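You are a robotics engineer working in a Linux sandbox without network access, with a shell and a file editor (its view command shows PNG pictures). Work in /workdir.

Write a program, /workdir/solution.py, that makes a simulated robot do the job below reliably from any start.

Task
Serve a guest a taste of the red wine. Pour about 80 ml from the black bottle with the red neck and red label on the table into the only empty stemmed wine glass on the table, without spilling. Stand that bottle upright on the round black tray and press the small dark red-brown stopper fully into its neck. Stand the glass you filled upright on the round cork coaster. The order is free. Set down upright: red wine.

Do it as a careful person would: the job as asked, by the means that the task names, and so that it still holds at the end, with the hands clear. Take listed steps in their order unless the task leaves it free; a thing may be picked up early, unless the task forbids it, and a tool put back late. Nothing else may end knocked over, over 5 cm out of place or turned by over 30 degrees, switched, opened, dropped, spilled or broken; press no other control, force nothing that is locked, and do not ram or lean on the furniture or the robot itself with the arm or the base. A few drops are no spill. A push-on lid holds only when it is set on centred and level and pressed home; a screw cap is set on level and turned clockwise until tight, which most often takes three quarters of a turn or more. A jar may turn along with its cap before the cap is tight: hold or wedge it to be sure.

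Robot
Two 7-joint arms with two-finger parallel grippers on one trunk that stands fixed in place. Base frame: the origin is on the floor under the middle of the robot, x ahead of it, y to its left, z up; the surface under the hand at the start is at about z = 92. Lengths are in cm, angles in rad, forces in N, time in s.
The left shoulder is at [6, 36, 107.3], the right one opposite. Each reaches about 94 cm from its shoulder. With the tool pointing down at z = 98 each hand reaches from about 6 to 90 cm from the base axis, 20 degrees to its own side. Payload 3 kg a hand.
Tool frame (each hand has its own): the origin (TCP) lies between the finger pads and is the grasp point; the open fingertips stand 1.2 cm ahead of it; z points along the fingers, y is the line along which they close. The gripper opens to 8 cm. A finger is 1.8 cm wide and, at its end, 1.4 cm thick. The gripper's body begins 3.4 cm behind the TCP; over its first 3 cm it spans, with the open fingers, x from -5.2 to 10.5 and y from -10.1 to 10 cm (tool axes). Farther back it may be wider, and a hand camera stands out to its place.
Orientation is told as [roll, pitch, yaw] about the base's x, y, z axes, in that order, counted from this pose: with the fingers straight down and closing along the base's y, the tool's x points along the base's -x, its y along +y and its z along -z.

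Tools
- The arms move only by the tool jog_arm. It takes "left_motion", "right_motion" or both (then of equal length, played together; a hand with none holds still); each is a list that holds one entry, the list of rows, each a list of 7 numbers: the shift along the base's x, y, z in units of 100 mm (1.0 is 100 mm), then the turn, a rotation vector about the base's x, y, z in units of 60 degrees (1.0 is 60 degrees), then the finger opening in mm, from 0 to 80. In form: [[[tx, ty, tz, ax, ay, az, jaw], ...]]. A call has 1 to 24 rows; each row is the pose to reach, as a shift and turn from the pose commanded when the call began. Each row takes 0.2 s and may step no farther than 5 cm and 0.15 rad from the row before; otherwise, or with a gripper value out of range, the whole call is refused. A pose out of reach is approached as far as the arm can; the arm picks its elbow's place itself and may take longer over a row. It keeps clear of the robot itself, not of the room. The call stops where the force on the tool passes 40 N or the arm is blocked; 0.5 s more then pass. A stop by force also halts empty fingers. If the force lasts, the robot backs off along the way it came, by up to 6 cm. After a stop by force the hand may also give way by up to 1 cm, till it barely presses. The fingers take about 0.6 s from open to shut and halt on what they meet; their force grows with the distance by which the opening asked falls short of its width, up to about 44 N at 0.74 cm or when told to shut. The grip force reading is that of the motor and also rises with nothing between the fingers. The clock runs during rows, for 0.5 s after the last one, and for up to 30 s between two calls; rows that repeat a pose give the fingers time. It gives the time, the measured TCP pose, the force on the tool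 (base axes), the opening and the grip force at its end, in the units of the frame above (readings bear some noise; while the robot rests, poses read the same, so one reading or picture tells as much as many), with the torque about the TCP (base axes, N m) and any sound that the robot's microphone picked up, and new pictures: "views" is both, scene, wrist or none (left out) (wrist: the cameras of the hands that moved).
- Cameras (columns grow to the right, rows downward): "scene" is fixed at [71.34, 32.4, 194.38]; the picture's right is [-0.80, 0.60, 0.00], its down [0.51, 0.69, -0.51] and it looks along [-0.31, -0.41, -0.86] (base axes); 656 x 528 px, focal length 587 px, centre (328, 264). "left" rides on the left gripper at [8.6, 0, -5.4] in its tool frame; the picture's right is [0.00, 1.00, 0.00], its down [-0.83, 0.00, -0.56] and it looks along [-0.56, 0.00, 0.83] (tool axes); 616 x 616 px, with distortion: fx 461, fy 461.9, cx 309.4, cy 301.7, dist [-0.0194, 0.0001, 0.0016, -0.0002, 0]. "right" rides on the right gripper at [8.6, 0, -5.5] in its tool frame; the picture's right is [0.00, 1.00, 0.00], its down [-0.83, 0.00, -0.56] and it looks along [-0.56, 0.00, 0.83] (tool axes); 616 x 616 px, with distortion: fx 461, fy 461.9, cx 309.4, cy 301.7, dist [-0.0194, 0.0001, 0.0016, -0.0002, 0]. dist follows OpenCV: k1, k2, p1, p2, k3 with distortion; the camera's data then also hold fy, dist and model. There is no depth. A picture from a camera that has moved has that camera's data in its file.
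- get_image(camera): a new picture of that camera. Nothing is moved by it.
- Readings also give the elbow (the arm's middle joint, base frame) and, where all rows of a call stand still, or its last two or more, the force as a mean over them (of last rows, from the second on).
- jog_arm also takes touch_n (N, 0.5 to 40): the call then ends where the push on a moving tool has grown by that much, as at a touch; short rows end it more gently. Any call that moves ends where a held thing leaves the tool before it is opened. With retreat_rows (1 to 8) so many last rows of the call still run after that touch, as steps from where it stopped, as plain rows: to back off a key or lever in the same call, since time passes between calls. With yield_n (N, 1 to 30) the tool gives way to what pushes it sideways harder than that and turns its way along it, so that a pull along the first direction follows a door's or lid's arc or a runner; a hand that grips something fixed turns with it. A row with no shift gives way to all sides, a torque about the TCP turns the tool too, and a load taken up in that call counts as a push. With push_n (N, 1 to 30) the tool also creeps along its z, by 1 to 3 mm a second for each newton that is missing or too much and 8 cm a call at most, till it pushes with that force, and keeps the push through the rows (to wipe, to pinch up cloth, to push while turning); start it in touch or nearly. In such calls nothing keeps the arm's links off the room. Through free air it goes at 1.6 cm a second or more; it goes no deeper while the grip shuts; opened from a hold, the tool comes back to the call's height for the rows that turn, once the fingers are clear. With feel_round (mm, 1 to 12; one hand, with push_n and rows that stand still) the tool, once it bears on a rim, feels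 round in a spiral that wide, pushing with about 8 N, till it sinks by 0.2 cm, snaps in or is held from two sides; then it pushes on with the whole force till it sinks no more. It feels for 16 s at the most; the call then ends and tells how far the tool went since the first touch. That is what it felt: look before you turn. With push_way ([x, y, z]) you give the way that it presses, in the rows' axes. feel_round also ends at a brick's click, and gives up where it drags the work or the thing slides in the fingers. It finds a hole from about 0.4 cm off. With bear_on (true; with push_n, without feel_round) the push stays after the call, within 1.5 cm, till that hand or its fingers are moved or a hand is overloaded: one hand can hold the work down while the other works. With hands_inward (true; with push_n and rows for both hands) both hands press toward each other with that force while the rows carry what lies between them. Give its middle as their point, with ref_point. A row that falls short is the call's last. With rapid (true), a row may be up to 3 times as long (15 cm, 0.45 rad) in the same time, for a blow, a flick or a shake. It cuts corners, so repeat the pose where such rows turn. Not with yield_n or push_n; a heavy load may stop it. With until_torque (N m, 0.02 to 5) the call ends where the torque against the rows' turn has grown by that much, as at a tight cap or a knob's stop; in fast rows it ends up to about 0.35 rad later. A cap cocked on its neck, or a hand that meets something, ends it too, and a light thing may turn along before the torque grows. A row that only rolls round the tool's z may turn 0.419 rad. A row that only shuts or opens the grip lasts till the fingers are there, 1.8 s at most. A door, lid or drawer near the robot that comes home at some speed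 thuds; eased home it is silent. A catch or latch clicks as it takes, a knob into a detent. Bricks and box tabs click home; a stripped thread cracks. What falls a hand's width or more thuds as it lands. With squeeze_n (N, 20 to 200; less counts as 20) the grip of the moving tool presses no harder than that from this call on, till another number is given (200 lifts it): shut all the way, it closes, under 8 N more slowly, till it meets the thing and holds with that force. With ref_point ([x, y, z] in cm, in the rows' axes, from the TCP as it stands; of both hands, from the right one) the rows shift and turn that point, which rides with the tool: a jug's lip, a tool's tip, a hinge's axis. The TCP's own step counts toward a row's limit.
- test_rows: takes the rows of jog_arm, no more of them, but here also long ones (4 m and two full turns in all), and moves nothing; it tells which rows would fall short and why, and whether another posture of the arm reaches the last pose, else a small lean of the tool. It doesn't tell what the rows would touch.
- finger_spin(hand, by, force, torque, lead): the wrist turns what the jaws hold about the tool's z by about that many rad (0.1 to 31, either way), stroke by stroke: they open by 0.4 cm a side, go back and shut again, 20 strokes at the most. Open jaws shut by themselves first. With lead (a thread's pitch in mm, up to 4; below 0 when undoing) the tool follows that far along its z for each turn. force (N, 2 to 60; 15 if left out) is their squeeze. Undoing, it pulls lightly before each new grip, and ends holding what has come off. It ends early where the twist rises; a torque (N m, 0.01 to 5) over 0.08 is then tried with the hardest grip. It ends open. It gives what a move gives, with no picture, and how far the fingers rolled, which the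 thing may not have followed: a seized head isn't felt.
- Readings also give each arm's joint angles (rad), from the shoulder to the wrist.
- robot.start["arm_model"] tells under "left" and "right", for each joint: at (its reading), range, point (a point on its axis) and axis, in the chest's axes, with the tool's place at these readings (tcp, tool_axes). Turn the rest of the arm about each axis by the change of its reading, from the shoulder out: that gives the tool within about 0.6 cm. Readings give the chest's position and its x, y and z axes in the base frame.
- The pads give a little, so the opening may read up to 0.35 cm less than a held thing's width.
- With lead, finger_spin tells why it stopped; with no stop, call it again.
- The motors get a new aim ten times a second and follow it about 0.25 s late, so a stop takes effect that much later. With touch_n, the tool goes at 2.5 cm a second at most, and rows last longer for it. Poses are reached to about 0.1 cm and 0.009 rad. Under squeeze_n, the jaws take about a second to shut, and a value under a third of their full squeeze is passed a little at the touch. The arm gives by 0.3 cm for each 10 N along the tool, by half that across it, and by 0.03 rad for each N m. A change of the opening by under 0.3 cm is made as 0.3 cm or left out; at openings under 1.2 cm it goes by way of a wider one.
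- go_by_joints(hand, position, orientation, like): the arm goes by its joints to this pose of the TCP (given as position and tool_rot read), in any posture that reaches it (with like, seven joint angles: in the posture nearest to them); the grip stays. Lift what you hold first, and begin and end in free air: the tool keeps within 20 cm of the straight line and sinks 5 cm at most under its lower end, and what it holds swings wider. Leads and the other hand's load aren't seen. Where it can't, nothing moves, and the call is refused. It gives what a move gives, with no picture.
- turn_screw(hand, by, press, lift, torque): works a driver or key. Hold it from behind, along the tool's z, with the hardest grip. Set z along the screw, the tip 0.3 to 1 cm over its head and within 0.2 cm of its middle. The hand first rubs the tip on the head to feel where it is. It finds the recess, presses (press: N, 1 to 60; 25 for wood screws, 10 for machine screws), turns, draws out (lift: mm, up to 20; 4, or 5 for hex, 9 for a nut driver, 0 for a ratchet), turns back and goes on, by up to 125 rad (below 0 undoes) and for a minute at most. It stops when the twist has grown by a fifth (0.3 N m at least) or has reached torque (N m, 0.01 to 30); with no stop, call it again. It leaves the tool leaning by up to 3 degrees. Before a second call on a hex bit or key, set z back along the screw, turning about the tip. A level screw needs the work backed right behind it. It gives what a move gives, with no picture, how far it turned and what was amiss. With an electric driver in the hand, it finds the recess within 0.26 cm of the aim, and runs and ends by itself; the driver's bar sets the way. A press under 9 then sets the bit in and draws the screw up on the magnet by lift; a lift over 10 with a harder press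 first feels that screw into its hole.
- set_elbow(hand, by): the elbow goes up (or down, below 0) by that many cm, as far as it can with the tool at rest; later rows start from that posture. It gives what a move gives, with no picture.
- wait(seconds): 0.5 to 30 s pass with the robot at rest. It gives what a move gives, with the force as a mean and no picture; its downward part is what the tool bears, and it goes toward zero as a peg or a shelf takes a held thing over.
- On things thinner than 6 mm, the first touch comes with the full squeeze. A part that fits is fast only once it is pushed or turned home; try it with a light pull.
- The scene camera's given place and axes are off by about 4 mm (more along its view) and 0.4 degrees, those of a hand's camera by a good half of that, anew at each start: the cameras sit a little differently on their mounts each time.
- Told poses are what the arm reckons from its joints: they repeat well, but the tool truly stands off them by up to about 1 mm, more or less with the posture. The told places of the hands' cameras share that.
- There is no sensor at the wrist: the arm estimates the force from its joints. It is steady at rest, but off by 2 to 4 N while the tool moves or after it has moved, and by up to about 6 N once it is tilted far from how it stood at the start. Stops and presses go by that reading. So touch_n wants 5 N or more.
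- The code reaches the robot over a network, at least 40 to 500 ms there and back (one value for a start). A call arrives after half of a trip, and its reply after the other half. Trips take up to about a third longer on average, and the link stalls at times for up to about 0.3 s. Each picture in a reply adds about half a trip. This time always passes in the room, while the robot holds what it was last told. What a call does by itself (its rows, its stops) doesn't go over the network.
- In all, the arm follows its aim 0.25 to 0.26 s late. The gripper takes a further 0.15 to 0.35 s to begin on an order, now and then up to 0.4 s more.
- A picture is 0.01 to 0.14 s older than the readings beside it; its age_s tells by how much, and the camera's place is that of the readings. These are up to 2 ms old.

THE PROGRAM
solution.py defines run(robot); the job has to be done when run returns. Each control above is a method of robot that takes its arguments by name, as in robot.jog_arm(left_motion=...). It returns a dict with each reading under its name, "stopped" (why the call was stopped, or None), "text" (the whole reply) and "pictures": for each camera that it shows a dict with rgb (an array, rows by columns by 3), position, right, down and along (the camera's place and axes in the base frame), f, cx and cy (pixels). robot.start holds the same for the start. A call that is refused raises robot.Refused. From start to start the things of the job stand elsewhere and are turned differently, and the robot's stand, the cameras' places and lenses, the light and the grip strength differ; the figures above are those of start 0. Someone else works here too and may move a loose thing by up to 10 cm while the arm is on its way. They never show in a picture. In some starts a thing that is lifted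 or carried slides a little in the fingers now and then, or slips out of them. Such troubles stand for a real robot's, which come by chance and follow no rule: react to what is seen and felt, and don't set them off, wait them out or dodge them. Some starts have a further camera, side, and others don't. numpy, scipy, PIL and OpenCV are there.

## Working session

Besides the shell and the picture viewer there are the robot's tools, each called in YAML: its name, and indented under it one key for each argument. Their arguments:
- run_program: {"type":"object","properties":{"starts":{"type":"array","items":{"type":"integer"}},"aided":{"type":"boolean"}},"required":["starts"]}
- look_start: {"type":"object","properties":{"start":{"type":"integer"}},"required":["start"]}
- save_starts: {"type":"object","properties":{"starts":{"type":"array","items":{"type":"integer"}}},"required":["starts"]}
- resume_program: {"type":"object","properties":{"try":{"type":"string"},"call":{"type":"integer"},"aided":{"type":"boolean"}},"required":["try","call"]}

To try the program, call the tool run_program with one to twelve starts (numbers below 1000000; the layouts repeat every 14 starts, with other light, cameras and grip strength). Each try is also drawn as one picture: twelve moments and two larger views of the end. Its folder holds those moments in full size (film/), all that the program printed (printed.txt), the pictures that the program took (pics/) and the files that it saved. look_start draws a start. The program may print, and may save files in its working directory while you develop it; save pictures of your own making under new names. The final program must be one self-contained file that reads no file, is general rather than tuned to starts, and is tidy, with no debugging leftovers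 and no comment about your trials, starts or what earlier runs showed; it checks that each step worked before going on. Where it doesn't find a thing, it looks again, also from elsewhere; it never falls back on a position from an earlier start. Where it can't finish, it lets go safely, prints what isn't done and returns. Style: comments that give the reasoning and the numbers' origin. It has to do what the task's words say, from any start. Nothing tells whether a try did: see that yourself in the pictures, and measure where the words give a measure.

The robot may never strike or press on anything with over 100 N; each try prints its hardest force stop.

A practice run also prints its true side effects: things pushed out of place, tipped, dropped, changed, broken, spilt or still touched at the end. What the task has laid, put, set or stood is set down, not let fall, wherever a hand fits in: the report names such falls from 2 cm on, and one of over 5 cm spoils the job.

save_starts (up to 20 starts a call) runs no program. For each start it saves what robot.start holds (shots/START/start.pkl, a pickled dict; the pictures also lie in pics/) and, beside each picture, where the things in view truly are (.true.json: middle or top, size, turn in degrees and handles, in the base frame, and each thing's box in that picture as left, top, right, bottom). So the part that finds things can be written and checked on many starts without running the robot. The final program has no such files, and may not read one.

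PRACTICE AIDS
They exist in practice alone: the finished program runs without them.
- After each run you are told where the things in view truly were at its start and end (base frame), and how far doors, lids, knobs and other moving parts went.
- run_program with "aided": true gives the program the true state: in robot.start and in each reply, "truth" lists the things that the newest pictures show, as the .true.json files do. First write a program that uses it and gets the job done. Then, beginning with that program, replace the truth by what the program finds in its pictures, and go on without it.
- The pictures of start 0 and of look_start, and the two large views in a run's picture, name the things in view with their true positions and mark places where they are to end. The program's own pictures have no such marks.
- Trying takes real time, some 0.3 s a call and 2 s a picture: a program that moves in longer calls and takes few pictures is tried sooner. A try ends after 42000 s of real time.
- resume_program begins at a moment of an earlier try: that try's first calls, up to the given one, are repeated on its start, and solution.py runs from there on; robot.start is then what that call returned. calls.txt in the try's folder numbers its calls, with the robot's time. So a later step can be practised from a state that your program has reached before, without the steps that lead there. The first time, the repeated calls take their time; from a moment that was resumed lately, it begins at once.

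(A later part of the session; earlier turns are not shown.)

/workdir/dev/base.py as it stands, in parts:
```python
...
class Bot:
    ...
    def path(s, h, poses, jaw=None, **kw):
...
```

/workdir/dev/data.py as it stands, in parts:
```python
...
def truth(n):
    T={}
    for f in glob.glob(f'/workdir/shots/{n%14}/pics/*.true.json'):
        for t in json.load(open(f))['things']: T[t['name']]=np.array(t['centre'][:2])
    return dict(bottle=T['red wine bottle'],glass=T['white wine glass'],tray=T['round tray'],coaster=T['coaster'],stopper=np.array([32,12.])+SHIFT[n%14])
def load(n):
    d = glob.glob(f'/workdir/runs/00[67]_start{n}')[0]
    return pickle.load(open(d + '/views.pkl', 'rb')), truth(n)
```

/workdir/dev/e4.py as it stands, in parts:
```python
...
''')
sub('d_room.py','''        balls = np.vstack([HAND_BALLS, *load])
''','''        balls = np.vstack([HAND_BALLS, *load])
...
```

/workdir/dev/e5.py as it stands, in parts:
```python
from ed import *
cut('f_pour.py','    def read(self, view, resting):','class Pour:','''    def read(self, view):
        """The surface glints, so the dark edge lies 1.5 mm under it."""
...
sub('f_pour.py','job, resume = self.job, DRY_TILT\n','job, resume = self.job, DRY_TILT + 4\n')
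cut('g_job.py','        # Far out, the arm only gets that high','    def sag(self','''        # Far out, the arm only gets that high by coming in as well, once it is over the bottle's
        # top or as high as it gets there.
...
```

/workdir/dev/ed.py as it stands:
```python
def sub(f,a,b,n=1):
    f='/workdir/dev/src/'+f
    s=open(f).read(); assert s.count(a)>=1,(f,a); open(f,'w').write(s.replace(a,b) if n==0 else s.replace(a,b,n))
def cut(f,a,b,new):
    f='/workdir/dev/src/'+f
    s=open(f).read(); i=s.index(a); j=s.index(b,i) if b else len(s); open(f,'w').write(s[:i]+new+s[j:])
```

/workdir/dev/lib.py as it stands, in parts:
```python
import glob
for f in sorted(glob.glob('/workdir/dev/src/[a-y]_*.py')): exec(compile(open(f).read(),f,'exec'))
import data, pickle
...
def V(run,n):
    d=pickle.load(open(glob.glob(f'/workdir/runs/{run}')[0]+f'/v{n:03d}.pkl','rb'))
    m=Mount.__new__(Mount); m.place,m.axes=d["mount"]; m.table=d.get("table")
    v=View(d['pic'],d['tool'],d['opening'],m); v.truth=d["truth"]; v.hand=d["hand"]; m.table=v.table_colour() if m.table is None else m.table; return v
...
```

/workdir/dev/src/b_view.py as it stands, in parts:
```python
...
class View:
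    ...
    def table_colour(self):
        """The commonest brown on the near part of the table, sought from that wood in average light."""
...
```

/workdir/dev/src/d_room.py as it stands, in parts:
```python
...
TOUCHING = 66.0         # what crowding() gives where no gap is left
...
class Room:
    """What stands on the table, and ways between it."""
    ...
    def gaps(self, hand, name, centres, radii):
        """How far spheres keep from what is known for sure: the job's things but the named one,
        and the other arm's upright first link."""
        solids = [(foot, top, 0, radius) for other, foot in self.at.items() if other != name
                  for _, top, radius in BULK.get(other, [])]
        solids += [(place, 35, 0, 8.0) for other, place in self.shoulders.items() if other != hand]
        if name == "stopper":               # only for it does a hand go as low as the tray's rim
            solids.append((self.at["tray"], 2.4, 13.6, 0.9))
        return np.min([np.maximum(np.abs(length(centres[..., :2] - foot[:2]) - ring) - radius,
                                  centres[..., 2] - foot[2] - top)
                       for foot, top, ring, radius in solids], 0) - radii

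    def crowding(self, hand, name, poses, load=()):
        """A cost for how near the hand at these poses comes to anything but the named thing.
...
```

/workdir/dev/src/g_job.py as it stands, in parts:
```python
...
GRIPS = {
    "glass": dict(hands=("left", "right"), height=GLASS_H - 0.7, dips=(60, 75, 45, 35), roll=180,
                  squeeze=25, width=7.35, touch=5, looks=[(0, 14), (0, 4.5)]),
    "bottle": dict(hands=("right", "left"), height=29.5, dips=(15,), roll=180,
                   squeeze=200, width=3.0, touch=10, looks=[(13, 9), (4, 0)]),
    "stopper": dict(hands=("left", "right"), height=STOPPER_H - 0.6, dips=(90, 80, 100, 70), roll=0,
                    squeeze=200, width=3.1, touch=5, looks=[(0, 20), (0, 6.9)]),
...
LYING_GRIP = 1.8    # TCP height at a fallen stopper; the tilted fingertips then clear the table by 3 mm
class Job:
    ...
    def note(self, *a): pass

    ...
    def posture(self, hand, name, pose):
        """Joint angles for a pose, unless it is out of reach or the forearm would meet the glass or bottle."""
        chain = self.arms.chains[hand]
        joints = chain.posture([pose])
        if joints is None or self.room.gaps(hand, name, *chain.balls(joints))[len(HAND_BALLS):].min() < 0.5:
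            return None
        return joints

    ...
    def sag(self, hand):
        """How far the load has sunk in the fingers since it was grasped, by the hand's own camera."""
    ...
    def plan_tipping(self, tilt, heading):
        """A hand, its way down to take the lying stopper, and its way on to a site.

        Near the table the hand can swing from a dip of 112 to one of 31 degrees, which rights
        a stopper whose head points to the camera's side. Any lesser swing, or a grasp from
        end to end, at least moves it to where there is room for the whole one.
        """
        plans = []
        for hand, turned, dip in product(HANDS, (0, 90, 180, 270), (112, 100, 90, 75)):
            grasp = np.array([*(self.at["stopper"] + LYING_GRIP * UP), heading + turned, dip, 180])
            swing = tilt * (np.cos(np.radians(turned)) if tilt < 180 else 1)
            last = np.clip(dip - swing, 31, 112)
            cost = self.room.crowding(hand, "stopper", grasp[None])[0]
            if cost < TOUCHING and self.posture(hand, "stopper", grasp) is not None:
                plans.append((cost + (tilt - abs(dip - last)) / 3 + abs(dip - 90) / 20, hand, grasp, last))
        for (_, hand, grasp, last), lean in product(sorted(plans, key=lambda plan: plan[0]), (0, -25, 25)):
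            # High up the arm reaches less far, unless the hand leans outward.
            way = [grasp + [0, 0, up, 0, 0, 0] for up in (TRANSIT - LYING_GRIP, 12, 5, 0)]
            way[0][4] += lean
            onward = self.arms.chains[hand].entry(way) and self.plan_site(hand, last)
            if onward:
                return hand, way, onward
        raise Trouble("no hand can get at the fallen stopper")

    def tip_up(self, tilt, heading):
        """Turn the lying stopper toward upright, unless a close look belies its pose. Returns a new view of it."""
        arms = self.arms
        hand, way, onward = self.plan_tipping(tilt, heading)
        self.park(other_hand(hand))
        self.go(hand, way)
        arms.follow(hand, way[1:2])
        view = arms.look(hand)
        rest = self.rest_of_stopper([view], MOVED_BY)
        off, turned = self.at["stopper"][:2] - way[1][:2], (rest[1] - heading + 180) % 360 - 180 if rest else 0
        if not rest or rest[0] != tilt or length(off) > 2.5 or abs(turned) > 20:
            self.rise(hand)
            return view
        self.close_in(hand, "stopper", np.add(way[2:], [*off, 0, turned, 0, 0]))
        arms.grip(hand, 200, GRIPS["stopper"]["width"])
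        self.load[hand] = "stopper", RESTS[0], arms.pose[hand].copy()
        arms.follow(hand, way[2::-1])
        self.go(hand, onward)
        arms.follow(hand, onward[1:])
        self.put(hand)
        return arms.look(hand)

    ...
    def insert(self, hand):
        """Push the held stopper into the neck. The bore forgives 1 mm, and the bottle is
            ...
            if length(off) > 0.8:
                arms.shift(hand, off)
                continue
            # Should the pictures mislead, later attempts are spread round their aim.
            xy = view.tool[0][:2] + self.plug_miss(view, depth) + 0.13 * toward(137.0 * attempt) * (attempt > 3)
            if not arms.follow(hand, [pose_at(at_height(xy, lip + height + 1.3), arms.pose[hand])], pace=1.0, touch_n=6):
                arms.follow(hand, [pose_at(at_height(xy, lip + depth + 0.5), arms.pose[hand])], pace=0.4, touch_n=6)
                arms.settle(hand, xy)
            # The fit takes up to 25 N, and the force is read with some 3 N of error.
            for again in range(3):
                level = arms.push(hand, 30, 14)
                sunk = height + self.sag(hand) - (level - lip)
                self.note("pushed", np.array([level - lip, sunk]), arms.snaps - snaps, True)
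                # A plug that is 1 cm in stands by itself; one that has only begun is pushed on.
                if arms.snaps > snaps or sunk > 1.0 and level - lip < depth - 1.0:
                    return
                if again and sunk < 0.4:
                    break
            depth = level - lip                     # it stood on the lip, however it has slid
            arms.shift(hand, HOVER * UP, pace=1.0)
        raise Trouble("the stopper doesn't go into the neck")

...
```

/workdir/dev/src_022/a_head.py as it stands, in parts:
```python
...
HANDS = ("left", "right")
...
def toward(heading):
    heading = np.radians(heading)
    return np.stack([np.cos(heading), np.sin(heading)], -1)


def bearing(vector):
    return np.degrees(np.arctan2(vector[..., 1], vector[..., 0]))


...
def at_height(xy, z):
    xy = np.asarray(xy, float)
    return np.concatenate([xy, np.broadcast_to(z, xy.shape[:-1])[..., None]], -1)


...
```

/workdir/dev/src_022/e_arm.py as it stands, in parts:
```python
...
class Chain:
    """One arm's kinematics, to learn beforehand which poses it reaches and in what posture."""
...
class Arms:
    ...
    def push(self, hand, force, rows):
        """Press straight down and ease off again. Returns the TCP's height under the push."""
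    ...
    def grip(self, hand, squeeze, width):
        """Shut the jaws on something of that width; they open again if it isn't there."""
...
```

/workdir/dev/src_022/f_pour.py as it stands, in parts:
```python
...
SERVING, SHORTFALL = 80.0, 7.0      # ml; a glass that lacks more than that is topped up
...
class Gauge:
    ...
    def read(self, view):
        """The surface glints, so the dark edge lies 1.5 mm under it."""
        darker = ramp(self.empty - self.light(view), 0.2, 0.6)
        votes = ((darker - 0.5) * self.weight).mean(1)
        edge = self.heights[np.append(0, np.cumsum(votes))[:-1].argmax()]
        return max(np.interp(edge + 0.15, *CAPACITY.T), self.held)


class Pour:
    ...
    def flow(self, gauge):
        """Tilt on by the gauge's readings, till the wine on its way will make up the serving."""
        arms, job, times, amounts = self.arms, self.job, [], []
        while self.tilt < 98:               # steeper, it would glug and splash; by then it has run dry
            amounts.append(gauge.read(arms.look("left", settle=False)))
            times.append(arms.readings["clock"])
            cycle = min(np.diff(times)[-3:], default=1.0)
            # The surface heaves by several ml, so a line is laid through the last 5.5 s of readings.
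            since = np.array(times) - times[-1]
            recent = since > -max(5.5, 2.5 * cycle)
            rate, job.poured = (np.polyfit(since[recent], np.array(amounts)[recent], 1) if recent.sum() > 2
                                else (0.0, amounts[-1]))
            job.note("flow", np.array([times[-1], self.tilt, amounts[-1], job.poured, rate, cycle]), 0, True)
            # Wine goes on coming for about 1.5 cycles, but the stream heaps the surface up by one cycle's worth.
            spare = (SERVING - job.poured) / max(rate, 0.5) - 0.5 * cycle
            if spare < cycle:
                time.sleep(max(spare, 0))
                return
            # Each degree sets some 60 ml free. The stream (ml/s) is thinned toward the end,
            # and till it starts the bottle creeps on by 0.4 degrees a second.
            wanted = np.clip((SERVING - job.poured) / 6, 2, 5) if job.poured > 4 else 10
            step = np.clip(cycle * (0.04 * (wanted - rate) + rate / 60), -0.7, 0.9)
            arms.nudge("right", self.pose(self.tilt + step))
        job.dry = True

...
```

```bash
cd /workdir/dev; cp -r src src_024; cat > /tmp/e3.py <<'EOF'
import sys; sys.path.insert(0,'/workdir/dev')
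from ed import *
# pour
sub('f_pour.py','"""The surface glints, so the dark edge lies 1.5 mm under it."""','"""The surface glints, so the dark edge lies 1.1 mm under it."""')
sub('f_pour.py','np.interp(edge + 0.15,','np.interp(edge + 0.11,')
sub('f_pour.py','''        arms, job, times, amounts = self.arms, self.job, [], []
''','''        arms, job, times, amounts = self.arms, self.job, [], []
        # The first drops alone heave the surface by 12 ml, so topping up has to aim beyond that.
        goal = max(SERVING, job.poured + 18)
''')
sub('f_pour.py','spare = (SERVING - job.poured) /','spare = (goal - job.poured) /')
sub('f_pour.py','wanted = np.clip((SERVING - job.poured) / 6, 2, 5)','wanted = np.clip((goal - job.poured) / 6, 2, 5)')
# insert
cut('g_job.py','''            # The fit takes up to 25 N''','''            depth = level - lip  ''','''            # The fit takes up to 25 N, read with some 3 N of error. The pads hold little more, so
            # the full push is kept for a plug that has begun: on the lip it would slide out of them.
            for force, rows in ((20, 8), (30, 14), (30, 14)):
                level = arms.push(hand, force, rows)
                sunk = height + self.sag(hand) - (level - lip)
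                self.note("pushed", np.array([force, level - lip, sunk]), arms.snaps - snaps, True)
                # A plug that is 1 cm in stands by itself.
                if arms.snaps > snaps or force == 30 and sunk > 1.0 and level - lip < depth - 1.0:
                    return
                if sunk < 0.4:
                    break
''')
# tipping
cut('g_job.py','''        plans = []
        for hand, turned, dip in product(HANDS, (0, 90''','''        for (_, hand, grasp, last), lean''','''        # Beside the tray's rim the fingers fit in only if they close along it.
        plans, radial = [], bearing(self.at["stopper"] - self.at["tray"]) - heading
        for hand, turned, dip in product(HANDS, (0, 90, 180, 270, radial, radial + 180), (112, 100, 90, 75)):
            # From end to end, its middle lies 8 mm from that of its head.
            shift = -0.8 * abs(np.sin(np.radians(turned)) * np.sin(np.radians(tilt))) * toward(heading)
            grasp = np.array([*(self.at["stopper"] + at_height(shift, LYING_GRIP)), heading + turned, dip, 180])
            swing = tilt * {0: 1, 180: -1}.get(turned, 0) if tilt < 180 else tilt
            last = np.clip(dip - swing, 31, 112)
            cost = self.room.crowding(hand, "stopper", grasp[None])[0] + 5 * (turned % 90 != 0)
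            if cost < TOUCHING and self.posture(hand, "stopper", grasp) is not None:
                plans.append((cost + (tilt - abs(dip - last)) / 3 + abs(dip - 90) / 20, hand, grasp, last))
''')
sub('g_job.py','''        hand, way, onward = self.plan_tipping(tilt, heading)
''','''        planned, (hand, way, onward) = self.at["stopper"], self.plan_tipping(tilt, heading)
''')
sub('g_job.py','''        off, turned = self.at["stopper"][:2] - way[1][:2], (rest[1]''','''        off, turned = (self.at["stopper"] - planned)[:2], (rest[1]''')
sub('g_job.py','''        arms.grip(hand, 200, GRIPS["stopper"]["width"])''','''        arms.grip(hand, 200, 3.45)              # 3.1 cm across, up to 3.9 from corner to corner''')
sub('d_room.py','solids.append((self.at["tray"], 2.4, 13.6, 0.9))','solids.append((self.at["tray"], 2.4, 13.8, 0.35))')
sub('g_job.py','dips=(90, 80, 100, 70), roll=0','dips=(90, 100, 80, 110, 70), roll=0')
EOF
python3 /tmp/e3.py; sed -i 's/cost = self.room.crowding(hand, "stopper", grasp\[None\])\[0\] + 5 \* (turned % 90 != 0)/cost = self.room.crowding(hand, "stopper", grasp[None])[0]/; s|plans.append((cost + (tilt - abs(dip - last)) / 3 + abs(dip - 90) / 20, hand, grasp, last))|cost += (tilt - abs(dip - last)) / 3 + abs(dip - 90) / 20 + 5 * (turned % 90 != 0)\n                plans.append((cost, hand, grasp, last))|' src/g_job.py; grep -n -A28 'def plan_tipping' src/g_job.py
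cat > t63.py <<'EOF'
from lib import *
import time,types,sys
s=pickle.load(open('../shots/0/start.pkl','rb'))
from multiprocessing import Pool
def one(n):
    run=f"024_start{n}"
    W=[V(run,k) for k in range(7)]; T={k:at_height(v,92.) for k,v in data.truth(n).items()}
    for h in HANDS:
        t=np.median([w.table_colour() for w in W if w.hand==h],0)
        for w in W:
            if w.hand==h: w.mount.table=t
    j=Job.__new__(Job); j.at=T; j.floor=92.; j.failed=[]; j.arms=types.SimpleNamespace(chains={h:Chain(s,h) for h in HANDS})
    j.room=Room(W,T,92.,{h:j.arms.chains[h].shoulder for h in HANDS})
    rng=np.random.default_rng(n); home=T['stopper']; out=[]
    for k in range(14):
        T['bottle']=T['tray']+[-1,-6,.4]; T['glass']=T['tray']+[1,7.6,.4]
        kind=k%4
        p=home+[*rng.normal(0,3,2),0] if kind==0 else T['tray']+at_height(11.1*toward(rng.uniform(0,360)),.4) if kind==1 else T['tray']+at_height(16*toward(rng.uniform(90,270)),0.) if kind==2 else T['tray']+at_height(rng.uniform(16,24)*toward(rng.uniform(0,360)),0.)
        if kind==1: T['glass']=T['coaster']; T['bottle']=T['tray']+at_height(7*toward(bearing(T['tray']-p)),.4)
        T['stopper']=p; tilt=rng.choice([67,67,67,90,180]); hd=int(rng.integers(36)*10)
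        if k==0 and n==42: T['stopper']=p=np.array([34.58,12.79,92]); tilt,hd=67,20
        t=time.process_time()
        try: h,w,o=j.plan_tipping(tilt,hd); r=f'{h} turned {(w[-1][3]-hd)%360:.0f} dip {w[-1][4]:.0f}>{o[-1][4]:.0f} at {o[-1][:2]} c{j.room.crowding(h,"stopper",w[-1][None])[0]:.0f}'
        except Trouble as e: r='NONE'
        out.append(f'{n} k{kind} {(p-T["tray"])[:2].round()} {tilt} {hd} {r} {time.process_time()-t:.1f}s')
    return '\n'.join(out)
with Pool(2) as p:
    for r in p.imap(one,[42,44,47,49,51,53]): print(r)
EOF
python3 t63.py
```

```text
432:    def plan_tipping(self, tilt, heading):
433-        """A hand, its way down to take the lying stopper, and its way on to a site.
434-
435-        Near the table the hand can swing from a dip of 112 to one of 31 degrees, which rights
436-        a stopper whose head points to the camera's side. Any lesser swing, or a grasp from
437-        end to end, at least moves it to where there is room for the whole one.
438-        """
439-        # Beside the tray's rim the fingers fit in only if they close along it.
440-        plans, radial = [], bearing(self.at["stopper"] - self.at["tray"]) - heading
441-        for hand, turned, dip in product(HANDS, (0, 90, 180, 270, radial, radial + 180), (112, 100, 90, 75)):
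442-            # From end to end, its middle lies 8 mm from that of its head.
443-            shift = -0.8 * abs(np.sin(np.radians(turned)) * np.sin(np.radians(tilt))) * toward(heading)
444-            grasp = np.array([*(self.at["stopper"] + at_height(shift, LYING_GRIP)), heading + turned, dip, 180])
445-            swing = tilt * {0: 1, 180: -1}.get(turned, 0) if tilt < 180 else tilt
446-            last = np.clip(dip - swing, 31, 112)
447-            cost = self.room.crowding(hand, "stopper", grasp[None])[0]
448-            if cost < TOUCHING and self.posture(hand, "stopper", grasp) is not None:
449-                cost += (tilt - abs(dip - last)) / 3 + abs(dip - 90) / 20 + 5 * (turned % 90 != 0)
450-                plans.append((cost, hand, grasp, last))
451-        for (_, hand, grasp, last), lean in product(sorted(plans, key=lambda plan: plan[0]), (0, -25, 25)):
452-            # High up the arm reaches less far, unless the hand leans outward.
453-            way = [grasp + [0, 0, up, 0, 0, 0] for up in (TRANSIT - LYING_GRIP, 12, 5, 0)]
454-            way[0][4] += lean
455-            onward = self.arms.chains[hand].entry(way) and self.plan_site(hand, last)
456-            if onward:
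457-                return hand, way, onward
458-        raise Trouble("no hand can get at the fallen stopper")
459-
460-    def tip_up(self, tilt, heading):
42 k0 [-16.  11.] 67 20 left turned 0 dip 100>33 at [28.  0.] c17 1.6s
42 k1 [ -4. -10.] 67 30 left turned 41 dip 90>90 at [28. -2.] c61 1.0s
42 k2 [ -1. -16.] 90 270 right turned 0 dip 112>31 at [28.  0.] c40 0.6s
42 k3 [15. 16.] 180 160 left turned 0 dip 112>31 at [28.  0.] c3 3.2s
42 k0 [-16.  12.] 90 230 left turned 0 dip 112>31 at [28.  0.] c13 1.6s
42 k1 [  5. -10.] 67 150 right turned 146 dip 90>90 at [28.  0.] c58 0.6s
42 k2 [-10.  12.] 67 190 left turned 301 dip 90>90 at [28.  0.] c38 0.3s
42 k3 [  8. -15.] 67 220 right turned 78 dip 90>90 at [28.  0.] c9 0.5s
42 k0 [-19.   8.] 67 340 left turned 0 dip 90>31 at [28.  0.] c0 1.6s
42 k1 [ 9. -7.] 90 280 right turned 42 dip 90>90 at [26.  4.] c20 0.6s
42 k2 [-9. 13.] 67 160 left turned 325 dip 100>100 at [24. -6.] c36 0.3s
42 k3 [ 9. 13.] 90 240 left turned 180 dip 112>112 at [26. -2.] c9 0.5s
42 k0 [-12.   9.] 67 110 left turned 90 dip 90>90 at [28.  0.] c25 0.2s
42 k1 [-8.  8.] 67 160 left turned 333 dip 90>90 at [28.  0.] c22 0.4s
44 k0 [-17.   4.] 90 140 left turned 0 dip 90>31 at [34.  4.] c17 1.6s
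44 k1 [11. -2.] 67 50 NONE 2.3s
44 k2 [ -7. -14.] 67 50 right turned 194 dip 100>100 at [42. -6.] c9 0.4s
44 k3 [ -8. -17.] 90 220 right turned 0 dip 112>31 at [42. -6.] c4 0.5s
44 k0 [-19.   5.] 67 330 left turned 0 dip 90>31 at [34.  4.] c2 1.5s
44 k1 [10. -5.] 67 250 NONE 5.8s
44 k2 [-1. 16.] 67 280 left turned 174 dip 112>112 at [34.  2.] c9 0.3s
44 k3 [-23.  -3.] 180 70 left turned 180 dip 112>31 at [34.  4.] c3 1.5s
44 k0 [-19.   1.] 90 30 left turned 0 dip 100>31 at [34.  4.] c5 1.3s
44 k1 [-11.  -3.] 180 70 left turned 127 dip 112>31 at [48. 42.] c36 1.4s
44 k2 [-13.   9.] 180 350 left turned 154 dip 90>31 at [34.  4.] c14 1.5s
44 k3 [ -7. -17.] 67 270 right turned 0 dip 100>33 at [42. -6.] c6 0.6s
44 k0 [-22.   5.] 67 270 right turned 0 dip 100>33 at [28. 20.] c2 2.4s
44 k1 [-11.   3.] 180 100 left turned 63 dip 112>31 at [48. 42.] c36 1.3s
47 k0 [-23.   4.] 67 160 right turned 0 dip 100>33 at [28. 20.] c0 1.6s
47 k1 [9. 7.] 67 340 left turned 57 dip 100>100 at [ 30. -12.] c27 3.5s
47 k2 [-14.   9.] 180 70 left turned 258 dip 100>31 at [38. -4.] c14 1.9s
47 k3 [-23.  -2.] 67 60 left turned 0 dip 100>33 at [38. -4.] c2 1.2s
47 k0 [-21.   6.] 180 190 right turned 0 dip 112>31 at [30. 22.] c0 1.6s
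47 k1 [  5. -10.] 67 210 right turned 86 dip 112>112 at [42. -6.] c46 9.8s
47 k2 [-16.   3.] 67 110 left turned 58 dip 90>90 at [34. -6.] c38 0.5s
47 k3 [ 18. -13.] 67 60 right turned 0 dip 75>31 at [42. -6.] c3 1.9s
47 k0 [-17.   6.] 67 190 right turned 0 dip 100>33 at [34. 24.] c7 1.2s
47 k1 [8. 7.] 67 270 left turned 130 dip 100>100 at [ 30. -12.] c63 3.4s
47 k2 [ -2. -16.] 180 340 right turned 282 dip 112>31 at [42. -6.] c18 1.0s
47 k3 [ -3. -22.] 67 250 right turned 0 dip 100>33 at [42. -8.] c7 1.2s
47 k0 [-19.   2.] 67 150 right turned 0 dip 100>33 at [28. 20.] c2 1.3s
47 k1 [ 9. -6.] 180 350 NONE 4.4s
49 k0 [-28.   3.] 67 140 left turned 0 dip 90>31 at [38.  8.] c0 1.4s
49 k1 [-8. -8.] 180 230 left turned 355 dip 112>31 at [44. -4.] c36 0.8s
49 k2 [-1. 16.] 67 270 left turned 182 dip 112>112 at [34.  2.] c12 0.2s
49 k3 [-24.  -1.] 67 40 left turned 0 dip 90>31 at [38.  6.] c0 1.2s
49 k0 [-30.  -1.] 67 130 left turned 0 dip 100>33 at [36.  4.] c0 1.3s
49 k1 [ -2. -11.] 67 330 right turned 289 dip 90>90 at [44. -4.] c36 2.0s
49 k2 [-16.  -3.] 180 0 left turned 192 dip 112>31 at [42.  0.] c14 0.7s
49 k3 [  4. -17.] 90 10 right turned 270 dip 100>100 at [ 44. -14.] c4 1.5s
49 k0 [-25.  -2.] 67 10 left turned 0 dip 90>31 at [38.  6.] c0 1.6s
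49 k1 [9. 7.] 67 300 left turned 276 dip 100>100 at [36.  2.] c53 1.4s
49 k2 [-16.  -4.] 180 310 left turned 244 dip 112>31 at [42.  0.] c14 0.4s
49 k3 [ 12. -18.] 67 80 right turned 90 dip 100>100 at [ 44. -14.] c5 4.5s
49 k0 [-32.   2.] 67 20 left turned 0 dip 100>33 at [36.  4.] c0 1.6s
49 k1 [ 5. 10.] 180 270 left turned 333 dip 112>31 at [40. 10.] c36 1.9s
51 k0 [-25.   0.] 67 90 right turned 180 dip 75>112 at [38. -4.] c3 3.6s
51 k1 [ 2. 11.] 180 280 left turned 160 dip 112>31 at [46. 50.] c36 0.9s
51 k2 [-10.  12.] 67 290 left turned 199 dip 90>90 at [40. -2.] c8 0.3s
51 k3 [-19.  10.] 67 170 left turned 0 dip 75>31 at [42.  2.] c4 3.7s
51 k0 [-24.   3.] 67 50 right turned 0 dip 100>33 at [30. 28.] c2 2.0s
51 k1 [ -0. -11.] 90 140 right turned 130 dip 90>90 at [42. -4.] c65 2.1s
51 k2 [ -0. -16.] 67 70 right turned 198 dip 100>100 at [40. -4.] c9 0.7s
51 k3 [18. -7.] 180 200 NONE 2.6s
51 k0 [-26.   7.] 67 80 right turned 0 dip 100>33 at [28. 28.] c1 2.3s
51 k1 [10.  4.] 180 30 left turned 350 dip 100>31 at [46. 50.] c36 1.6s
51 k2 [-14.   7.] 67 30 left turned 125 dip 90>90 at [40. -2.] c8 0.5s
51 k3 [-17.   2.] 67 120 left turned 55 dip 90>90 at [40. -2.] c5 0.5s
51 k0 [-26.  -1.] 67 200 right turned 0 dip 100>33 at [26. 18.] c0 1.9s
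51 k1 [-7. -9.] 90 300 left turned 291 dip 100>100 at [46.  0.] c34 3.4s
53 k0 [-20.  -1.] 180 110 left turned 90 dip 112>31 at [36.  4.] c0 1.2s
53 k1 [10. -5.] 67 30 NONE 4.4s
53 k2 [-14.  -8.] 90 290 left turned 280 dip 90>90 at [36.  2.] c30 0.5s
53 k3 [22. -0.] 180 270 NONE 2.0s
53 k0 [-22.   4.] 67 210 left turned 0 dip 112>45 at [36.  6.] c0 1.2s
53 k1 [-8. -8.] 67 60 left turned 167 dip 90>90 at [36.  2.] c45 0.4s
53 k2 [-10. -12.] 180 320 right turned 270 dip 112>31 at [42. -6.] c15 0.4s
53 k3 [19. 10.] 67 290 NONE 2.0s
53 k0 [-15.   4.] 67 0 left turned 166 dip 90>90 at [36.  6.] c9 0.8s
53 k1 [ -4. -10.] 67 320 left turned 288 dip 90>90 at [38. -6.] c36 0.8s
53 k2 [ -9. -13.] 90 180 left turned 55 dip 100>100 at [38. -8.] c41 0.5s
53 k3 [23. -1.] 180 120 NONE 2.1s
53 k0 [-29.   4.] 90 170 right turned 0 dip 112>31 at [30.  6.] c4 1.8s
53 k1 [11. -1.] 67 260 NONE 2.9s
```

```bash
cd /workdir/dev; ls; cat build.sh; wc -l src/*.py; cat z4.py
```

```text
base.py
build.sh
data.py
e1.py
e2.py
e3.py
e4.py
e5.py
ed.py
ex1.py
ex2.py
ex3.py
ex4.py
ex5.py
holds.py
hooks.py
lib.py
mont.py
o.png
o1.png
p1.py
p2.py
p3.py
p4.py
prof.py
rooms.pkl
src
src_017
src_018
src_021
src_022
src_024
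t1.py
t10.py
t11.py
t12.py
t13.py
t14.py
t15.py
t16.py
t17.py
t18.py
t19.py
t2.py
t20.py
t21.py
t22.py
t23.py
t24.py
t25.py
t26.py
t27.py
t28.py
t29.py
t3.py
t30.py
t31.py
t32.py
t33.py
t34.py
t35.py
t36.py
t36b.py
t37.py
t38.py
t39.py
t4.py
t40.py
t41.py
t42.py
t43.py
t44.py
t45.py
t46.py
t47.py
t48.py
t49.py
t5.py
t50.py
t51.py
t52.py
t53.py
t54.py
t55.py
t56.py
t57.py
t58.py
t59.py
t6.py
t60.py
t61.py
t62.out
t62.py
t63.py
t7.py
t8.py
t9.py
z0.py
z1.py
z2.py
z3.py
z4.py
z5.py
z6.py
#!/bin/bash
cd /workdir/dev
if [ -z "$1" ]; then cat src/*.py > ../solution.py; else cat src/*.py hooks.py "$@" > ../solution.py; fi
python3 -m py_compile ../solution.py
  119 src/a_head.py
  164 src/b_view.py
  188 src/c_find.py
  109 src/d_room.py
  266 src/e_arm.py
  195 src/f_pour.py
  643 src/g_job.py
 1684 total

# lay the stopper down in random ways and have it stood up again
def knock(self, rng):
    arms = self.arms
    self.stand_stopper()
    hand, end = self.take('stopper', self.at['stopper'])
    self.lift(hand, self.floor + 6)
    p = arms.pose[hand].copy()
    way = self.at['tray'][:2] - p[:2]
    for _ in range(200):
        q = p + [*(rng.uniform(-4, 4, 2) + way * rng.choice([0, .2, .55, .6])), 0, 0, 0, 0]
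        r = q + [0, 0, 0, 0, rng.choice([-1, 1]) * rng.uniform(24, 36), 0]
        if q[0] > 30 and max(self.room.crowding(hand, 'stopper', a[None])[0] for a in (q, r, (p + q) / 2)) < 9 and arms.chains[hand].posture([p, q, r]) is not None: break
    else: q = p; r = p - [0, 0, 0, 0, 25, 0]
    arms.follow(hand, [q, r])
    arms.release(hand); arms.call('wait', seconds=2)
    arms.follow(hand, [q])
    log('KNOCKED')
    raise Slipped('test')
_stopper = Job.stopper
def stopper(self):
    rng = self.__dict__.setdefault('rng', np.random.default_rng(int(abs(self.at['tray'].sum()) * 1000)))
    if self.__dict__.setdefault('knocks', 0) < 2:
        self.knocks += 1
        knock(self, rng)
    _stopper(self)
Job.stopper = stopper
def norun(self): self.job.dry = True
Pour.run = norun
```

```bash
cd /workdir/dev; cat src/a_head.py src/b_view.py
```

```text
"""Serve a taste of red wine with the two-armed robot.

The empty glass and the bottle are first brought to the tray, where both hands reach
them and nothing stands in the way. The right hand pours while the left hand's camera
reads the level. Then the bottle is stood on the tray and stoppered, and the glass is
taken to the coaster.

Lengths are in cm, forces in N and angles in degrees unless noted. Heights of things
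count from their foot. Their shapes were measured in close pictures and with the jaws.
"""
import time
import warnings
from itertools import product

import cv2
import numpy as np
from scipy import ndimage, sparse
from scipy.sparse.csgraph import dijkstra
from scipy.spatial.transform import Rotation

HANDS = ("left", "right")
UP = np.array([0.0, 0.0, 1.0])
TABLE_Z = 92.0                          # as told; checked against the pictures
AREA = (16.0, 104.0, -62.0, 56.0)       # x and y limits of what the arms can work on

# Outlines as (height, radius) pairs.
GLASS_FOOT = [(0.2, 3.85)]
GLASS_BOWL = [(9.5, 1.9), (10, 2.45), (11, 3.3), (12, 3.8), (13, 4.1), (14, 4.27), (15, 4.3),
              (16, 4.27), (17, 4.15), (18, 4.0), (19, 3.8), (20, 3.6), (21.2, 3.3)]
STOPPER_HEAD = [(1.7, 1.52), (3.2, 1.65), (3.4, 1.4)]
PLUG = [(0, 0.77), (0.3, 0.92), (1.7, 0.92)]
GLASS_H, BOTTLE_H, STOPPER_H, PLUG_H = 21.2, 33.3, 3.4, 1.7
BOTTLE_R, TRAY_FLOOR, COASTER_H = 3.75, 0.4, 0.6
# What the bowl holds (ml) up to a height, from its outline.
CAPACITY = np.array([(9.5, 0), (10, 6), (11, 29), (12, 64.5), (13, 109), (14, 159), (15, 212)])


class Trouble(Exception):
    """A step can't be finished."""


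def other_hand(hand):
    return "right" if hand == "left" else "left"


# ---------------------------------------------------------------- geometry

FINGERS_DOWN = np.diag([-1.0, 1.0, -1.0])


def turn(vector):
    return cv2.Rodrigues(np.asarray(vector, float))[0]


def turn_between(start, end):
    return Rotation.from_matrix(end @ start.T).as_rotvec()


def axes_of(rpy):
    return Rotation.from_euler("xyz", rpy).as_matrix() @ FINGERS_DOWN


def rpy_of(axes):
    with warnings.catch_warnings():         # level fingers sit at the Euler angles' pole
        warnings.simplefilter("ignore")
        return Rotation.from_matrix(axes @ FINGERS_DOWN).as_euler("xyz")


def aim(heading, dip, roll):
    """Tool axes for fingers that point along heading and dip below the level.

    At roll 0 the camera is under the hand, at +-180 on top of it.
    """
    heading, dip, roll = np.radians([heading, dip, roll])
    return turn([0, 0, heading]) @ turn([0, dip - np.pi / 2, 0]) @ FINGERS_DOWN @ turn([0, 0, roll])


def pose_of(place, axes):
    """A pose is (x, y, z, heading, dip, roll) of the TCP, with the angles of aim()."""
    heading = bearing(axes[:, 2])
    dip = np.degrees(np.arctan2(-axes[2, 2], length(axes[:2, 2])))
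    return np.array([*place, heading, dip, bearing(axes[:, 0] @ aim(heading, dip, 0)) % 360])


def pose_at(place, like):
    return np.append(place, like[3:])


def toward(heading):
    heading = np.radians(heading)
    return np.stack([np.cos(heading), np.sin(heading)], -1)


def bearing(vector):
    return np.degrees(np.arctan2(vector[..., 1], vector[..., 0]))


def length(vector):
    return np.linalg.norm(vector, axis=-1)


def grid(box, step):
    xs, ys = np.arange(box[0], box[1], step), np.arange(box[2], box[3], step)
    return np.stack(np.meshgrid(xs, ys, indexing="ij"), -1)


def at_height(xy, z):
    xy = np.asarray(xy, float)
    return np.concatenate([xy, np.broadcast_to(z, xy.shape[:-1])[..., None]], -1)


def circle(centre, radius, count=72):
    return centre + at_height(radius * toward(np.arange(count) * 360.0 / count), 0.0)


def rings(part):
    """Points on the surface of a round part that stands at the origin."""
    return np.vstack([circle(height * UP, radius) for height, radius in part])


# ---------------------------------------------------------------- pictures

def blur(image, sigma):
    return cv2.GaussianBlur(image, (0, 0), sigma)


def sample(image, pixels):
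    """Interpolated values of an image at an array of (column, row) places; 0 outside it."""
    flat = np.nan_to_num(pixels).reshape(-1, 2).astype(np.float32)
    padded = np.resize(flat, (-(-len(flat) // 1000), 1000, 2))      # remap wants short rows
    values = cv2.remap(image, padded, None, cv2.INTER_LINEAR)
    return values.reshape(-1, *image.shape[2:])[:len(flat)].reshape(pixels.shape[:-1] + image.shape[2:])


def ramp(value, low, high):
    return np.clip((value - low) / (high - low), 0, 1)


# The corner where a dark pad meets its white finger: its place in the tool frame with
# open jaws, its mean pixel over many camera mountings, and its two edges in pixels.
PAD_CORNER = np.array([0.99, 4.91, -0.6])
PAD_PIXELS = np.array([[40.8, 495.0], [576.7, 494.8]])
PAD_EDGES = np.array([[29.5, -56.0], [28.5, 49.0]])
# What a finger hides, as points in the tool frame counted from its pad's face.
FINGER = np.array([[x, y, z] for x in (-1.3, 1.3) for y, z in ((-0.3, 1.6), (1.6, 1.6), (-0.3, -1.2), (4.5, -3.4), (1.2, -3.4))])


class Mount:
    """Where a hand's camera sits in the tool frame, and the colour that it gives the table."""

    def __init__(self, picture, tool):
        self.axes = np.array([picture["right"], picture["down"], picture["along"]]) @ tool[1]
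        self.place = (np.array(picture["position"]) - tool[0]) @ tool[1]
        self.table = None

    def calibrate(self, views):
        """Correct the place from where the open fingers show in these views.

        The told place is off by some 2 mm, too much for the 3 mm of play round the glass.
        The fingers are so near that their shift in the picture is due to the place alone.
        """
        self.table = np.median([view.table_colour() for view in views], 0)
        pixels = []
        for side in (0, 1):
            places = PAD_PIXELS[side] + grid((-45, 45.1, -45, 45.1), 0.5).reshape(-1, 2)
            pixels.append(places[sum(view.pad_corner_fit(places, side) for view in views).argmax()])
        rays = (np.array(pixels) - views[0].centre) / views[0].focal
        rays /= 1 + views[0].dist[0] * (rays ** 2).sum(1, keepdims=True)
        depth = 2 * PAD_CORNER[1] / (rays[1, 0] - rays[0, 0])
        place = PAD_CORNER * [1, 0, 1] - depth * np.append(rays.mean(0), 1) @ self.axes
        if abs(pixels[0][1] - pixels[1][1]) < 10 and length(place - self.place) < 1.1:
            self.place = place


class View:
    """One picture of a hand camera, with the measures that the finders work on."""

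    def __init__(self, picture, tool, opening, mount):
        self.rgb, self.tool, self.opening, self.mount = picture["rgb"], tool, opening, mount
        self.axes = mount.axes @ tool[1].T
        self.focal = np.array([picture["f"], picture.get("fy", picture["f"])])
        self.centre = np.array([picture["cx"], picture["cy"]])
        self.dist = picture.get("dist", np.zeros(5))
        # Logarithms make contrast and colour independent of exposure and colour cast.
        self.log = np.log(self.rgb.astype(np.float32) + 8)
        self.free = np.zeros(self.rgb.shape[:2], np.float32)
        self.free[3:-3, 3:-3] = 1
        for side in (-1, 1):
            finger = (FINGER + [0, opening / 2, 0]) * [1, side, 1]
            self.free *= 1 - self.cover(tool[0] + finger @ tool[1].T)
        self.layers = {}

    @property
    def eye(self):
        return self.tool[0] + self.tool[1] @ self.mount.place

    def shrunk(self, factor):
        """The same view with fewer pixels, in which a search catches edges from farther off."""
        rgb = cv2.resize(self.rgb, None, fx=1 / factor, fy=1 / factor, interpolation=cv2.INTER_AREA)
        (f, fy), (cx, cy) = self.focal / factor, (self.centre + 0.5) / factor - 0.5
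        return View(dict(rgb=rgb, f=f, fy=fy, cx=cx, cy=cy, dist=self.dist), self.tool, self.opening, self.mount)

    def project(self, points):
        """Pixels of points; far outside the picture for points beside or behind the camera."""
        local = (np.asarray(points, float) - self.eye) @ self.axes.T
        depth = np.maximum(local[..., 2:], 0.3 * length(local)[..., None] + 1e-6)
        x, y = np.moveaxis(local[..., :2] / depth, -1, 0)
        k1, k2, p1, p2, _ = self.dist
        r2 = x * x + y * y
        gain = 1 + r2 * (k1 + r2 * k2)
        bent = np.stack([x * gain + 2 * p1 * x * y + p2 * (r2 + 2 * x * x),
                         y * gain + 2 * p2 * x * y + p1 * (r2 + 2 * y * y)], -1)
        return np.where(local[..., 2:] > 0, self.centre + self.focal * bent, -1e3)

    def shows(self, points):
        """Which of these points lie in the picture and not behind a finger."""
        return sample(self.free, self.project(points)) > 0.99

    def ray(self, pixel):
        """The direction in which a pixel looks, of length 1 along the camera's axis."""
        slope = (pixel - self.centre) / self.focal
        return np.append(slope / (1 + self.dist[0] * slope @ slope), 1) @ self.axes

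    def cover(self, points):
        """A mask of what the hull of these points covers, as far as they lie before the camera."""
        mask, points = np.zeros_like(self.free), points[(points - self.eye) @ self.axes[2] > 0]
        if len(points):
            cv2.fillConvexPoly(mask, cv2.convexHull(self.project(points).astype(np.float32)).astype(np.int32), 1)
        return mask

    def layer(self, name):
        if not self.layers:
            self.make_layers()
        return self.layers[name]

    def colour(self):
        """Lightness, redness and yellowness of each pixel."""
        red, green, blue = np.moveaxis(blur(self.log, 1.2), -1, 0)
        return np.stack([(red + green + blue) / 3, red - green, green - blue], -1)

    def table_colour(self):
        """The commonest brown on the near part of the table, sought from that wood in average light."""
        spots = at_height(grid((24, 84, -40, 40), 0.5), TABLE_Z)
        seen = sample(self.colour(), self.project(spots))[self.shows(spots)]
        table = np.array([4.45, 0.2, 0.31])
        for reach in ((0.9, 0.14, 0.2), (0.5, 0.09, 0.14), (0.5, 0.09, 0.14)):
            alike = (np.abs(seen - table) < reach).all(1)
            if alike.sum() > 100:
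                table = np.median(seen[alike], 0)
        return table

    def make_layers(self):
        """Colours are told against the table's own, which cancels the camera's cast."""
        light, reddish, yellowish = np.moveaxis(self.colour() - self.mount.table.astype(np.float32), -1, 0)
        # The grain and shadows of the wood stay within these limits.
        wood = ((light > -0.8) & (light < 0.55) & (reddish > -0.1) & (yellowish > -0.17)
                & (yellowish < 0.3) & (np.abs(reddish - 0.4 * yellowish) < 0.09))
        sharp = blur(self.log, 0.8)
        self.layers = {
            "wood": wood.astype(np.float32),
            "grey": ramp(-reddish, 0.04, 0.11) * ramp(-light, -1.0, -0.8),
            "dark": ramp(-light, 0.3, 0.7),
            "dim": ramp(-light, -0.35, 0.1),
            "bright": ramp(light, 0.4, 0.75),
            "cork": ramp(light, 0.3, 0.6) * np.maximum(ramp(yellowish, -0.12, -0.02), self.rgb[..., 0] > 245),
            "red": ramp(reddish, 0.3, 0.6),
            "maroon": ramp(reddish - 0.6 * yellowish, 0.04, 0.14),
            "light": sharp.mean(2),
            "slope": np.dstack([cv2.Sobel(sharp, -1, 1, 0), cv2.Sobel(sharp, -1, 0, 1)]) / 8,
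        }

    def pad_corner_fit(self, places, side):
        """How well each place shows both dark-to-light edges of a pad's corner."""
        mirror = np.array([1 - 2 * side, 1])
        light, fit = blur(self.log.mean(2), 0.8), 1.0
        for edge in PAD_EDGES:
            outward = np.array([-abs(edge[1]), edge[0] * np.sign(edge[1])]) / length(edge) * mirror
            line = places[:, None] + np.linspace(0.15, 0.9, 12)[:, None] * edge * mirror
            inside = sample(np.ones_like(light), line + 1.2 * outward) > 0.99
            step = (sample(light, line + 1.2 * outward) - sample(light, line - 1.2 * outward)) * inside
            fit = fit * np.sqrt(np.maximum(step.sum(1) / np.maximum(inside.sum(1), 6), 0))
        return fit
```

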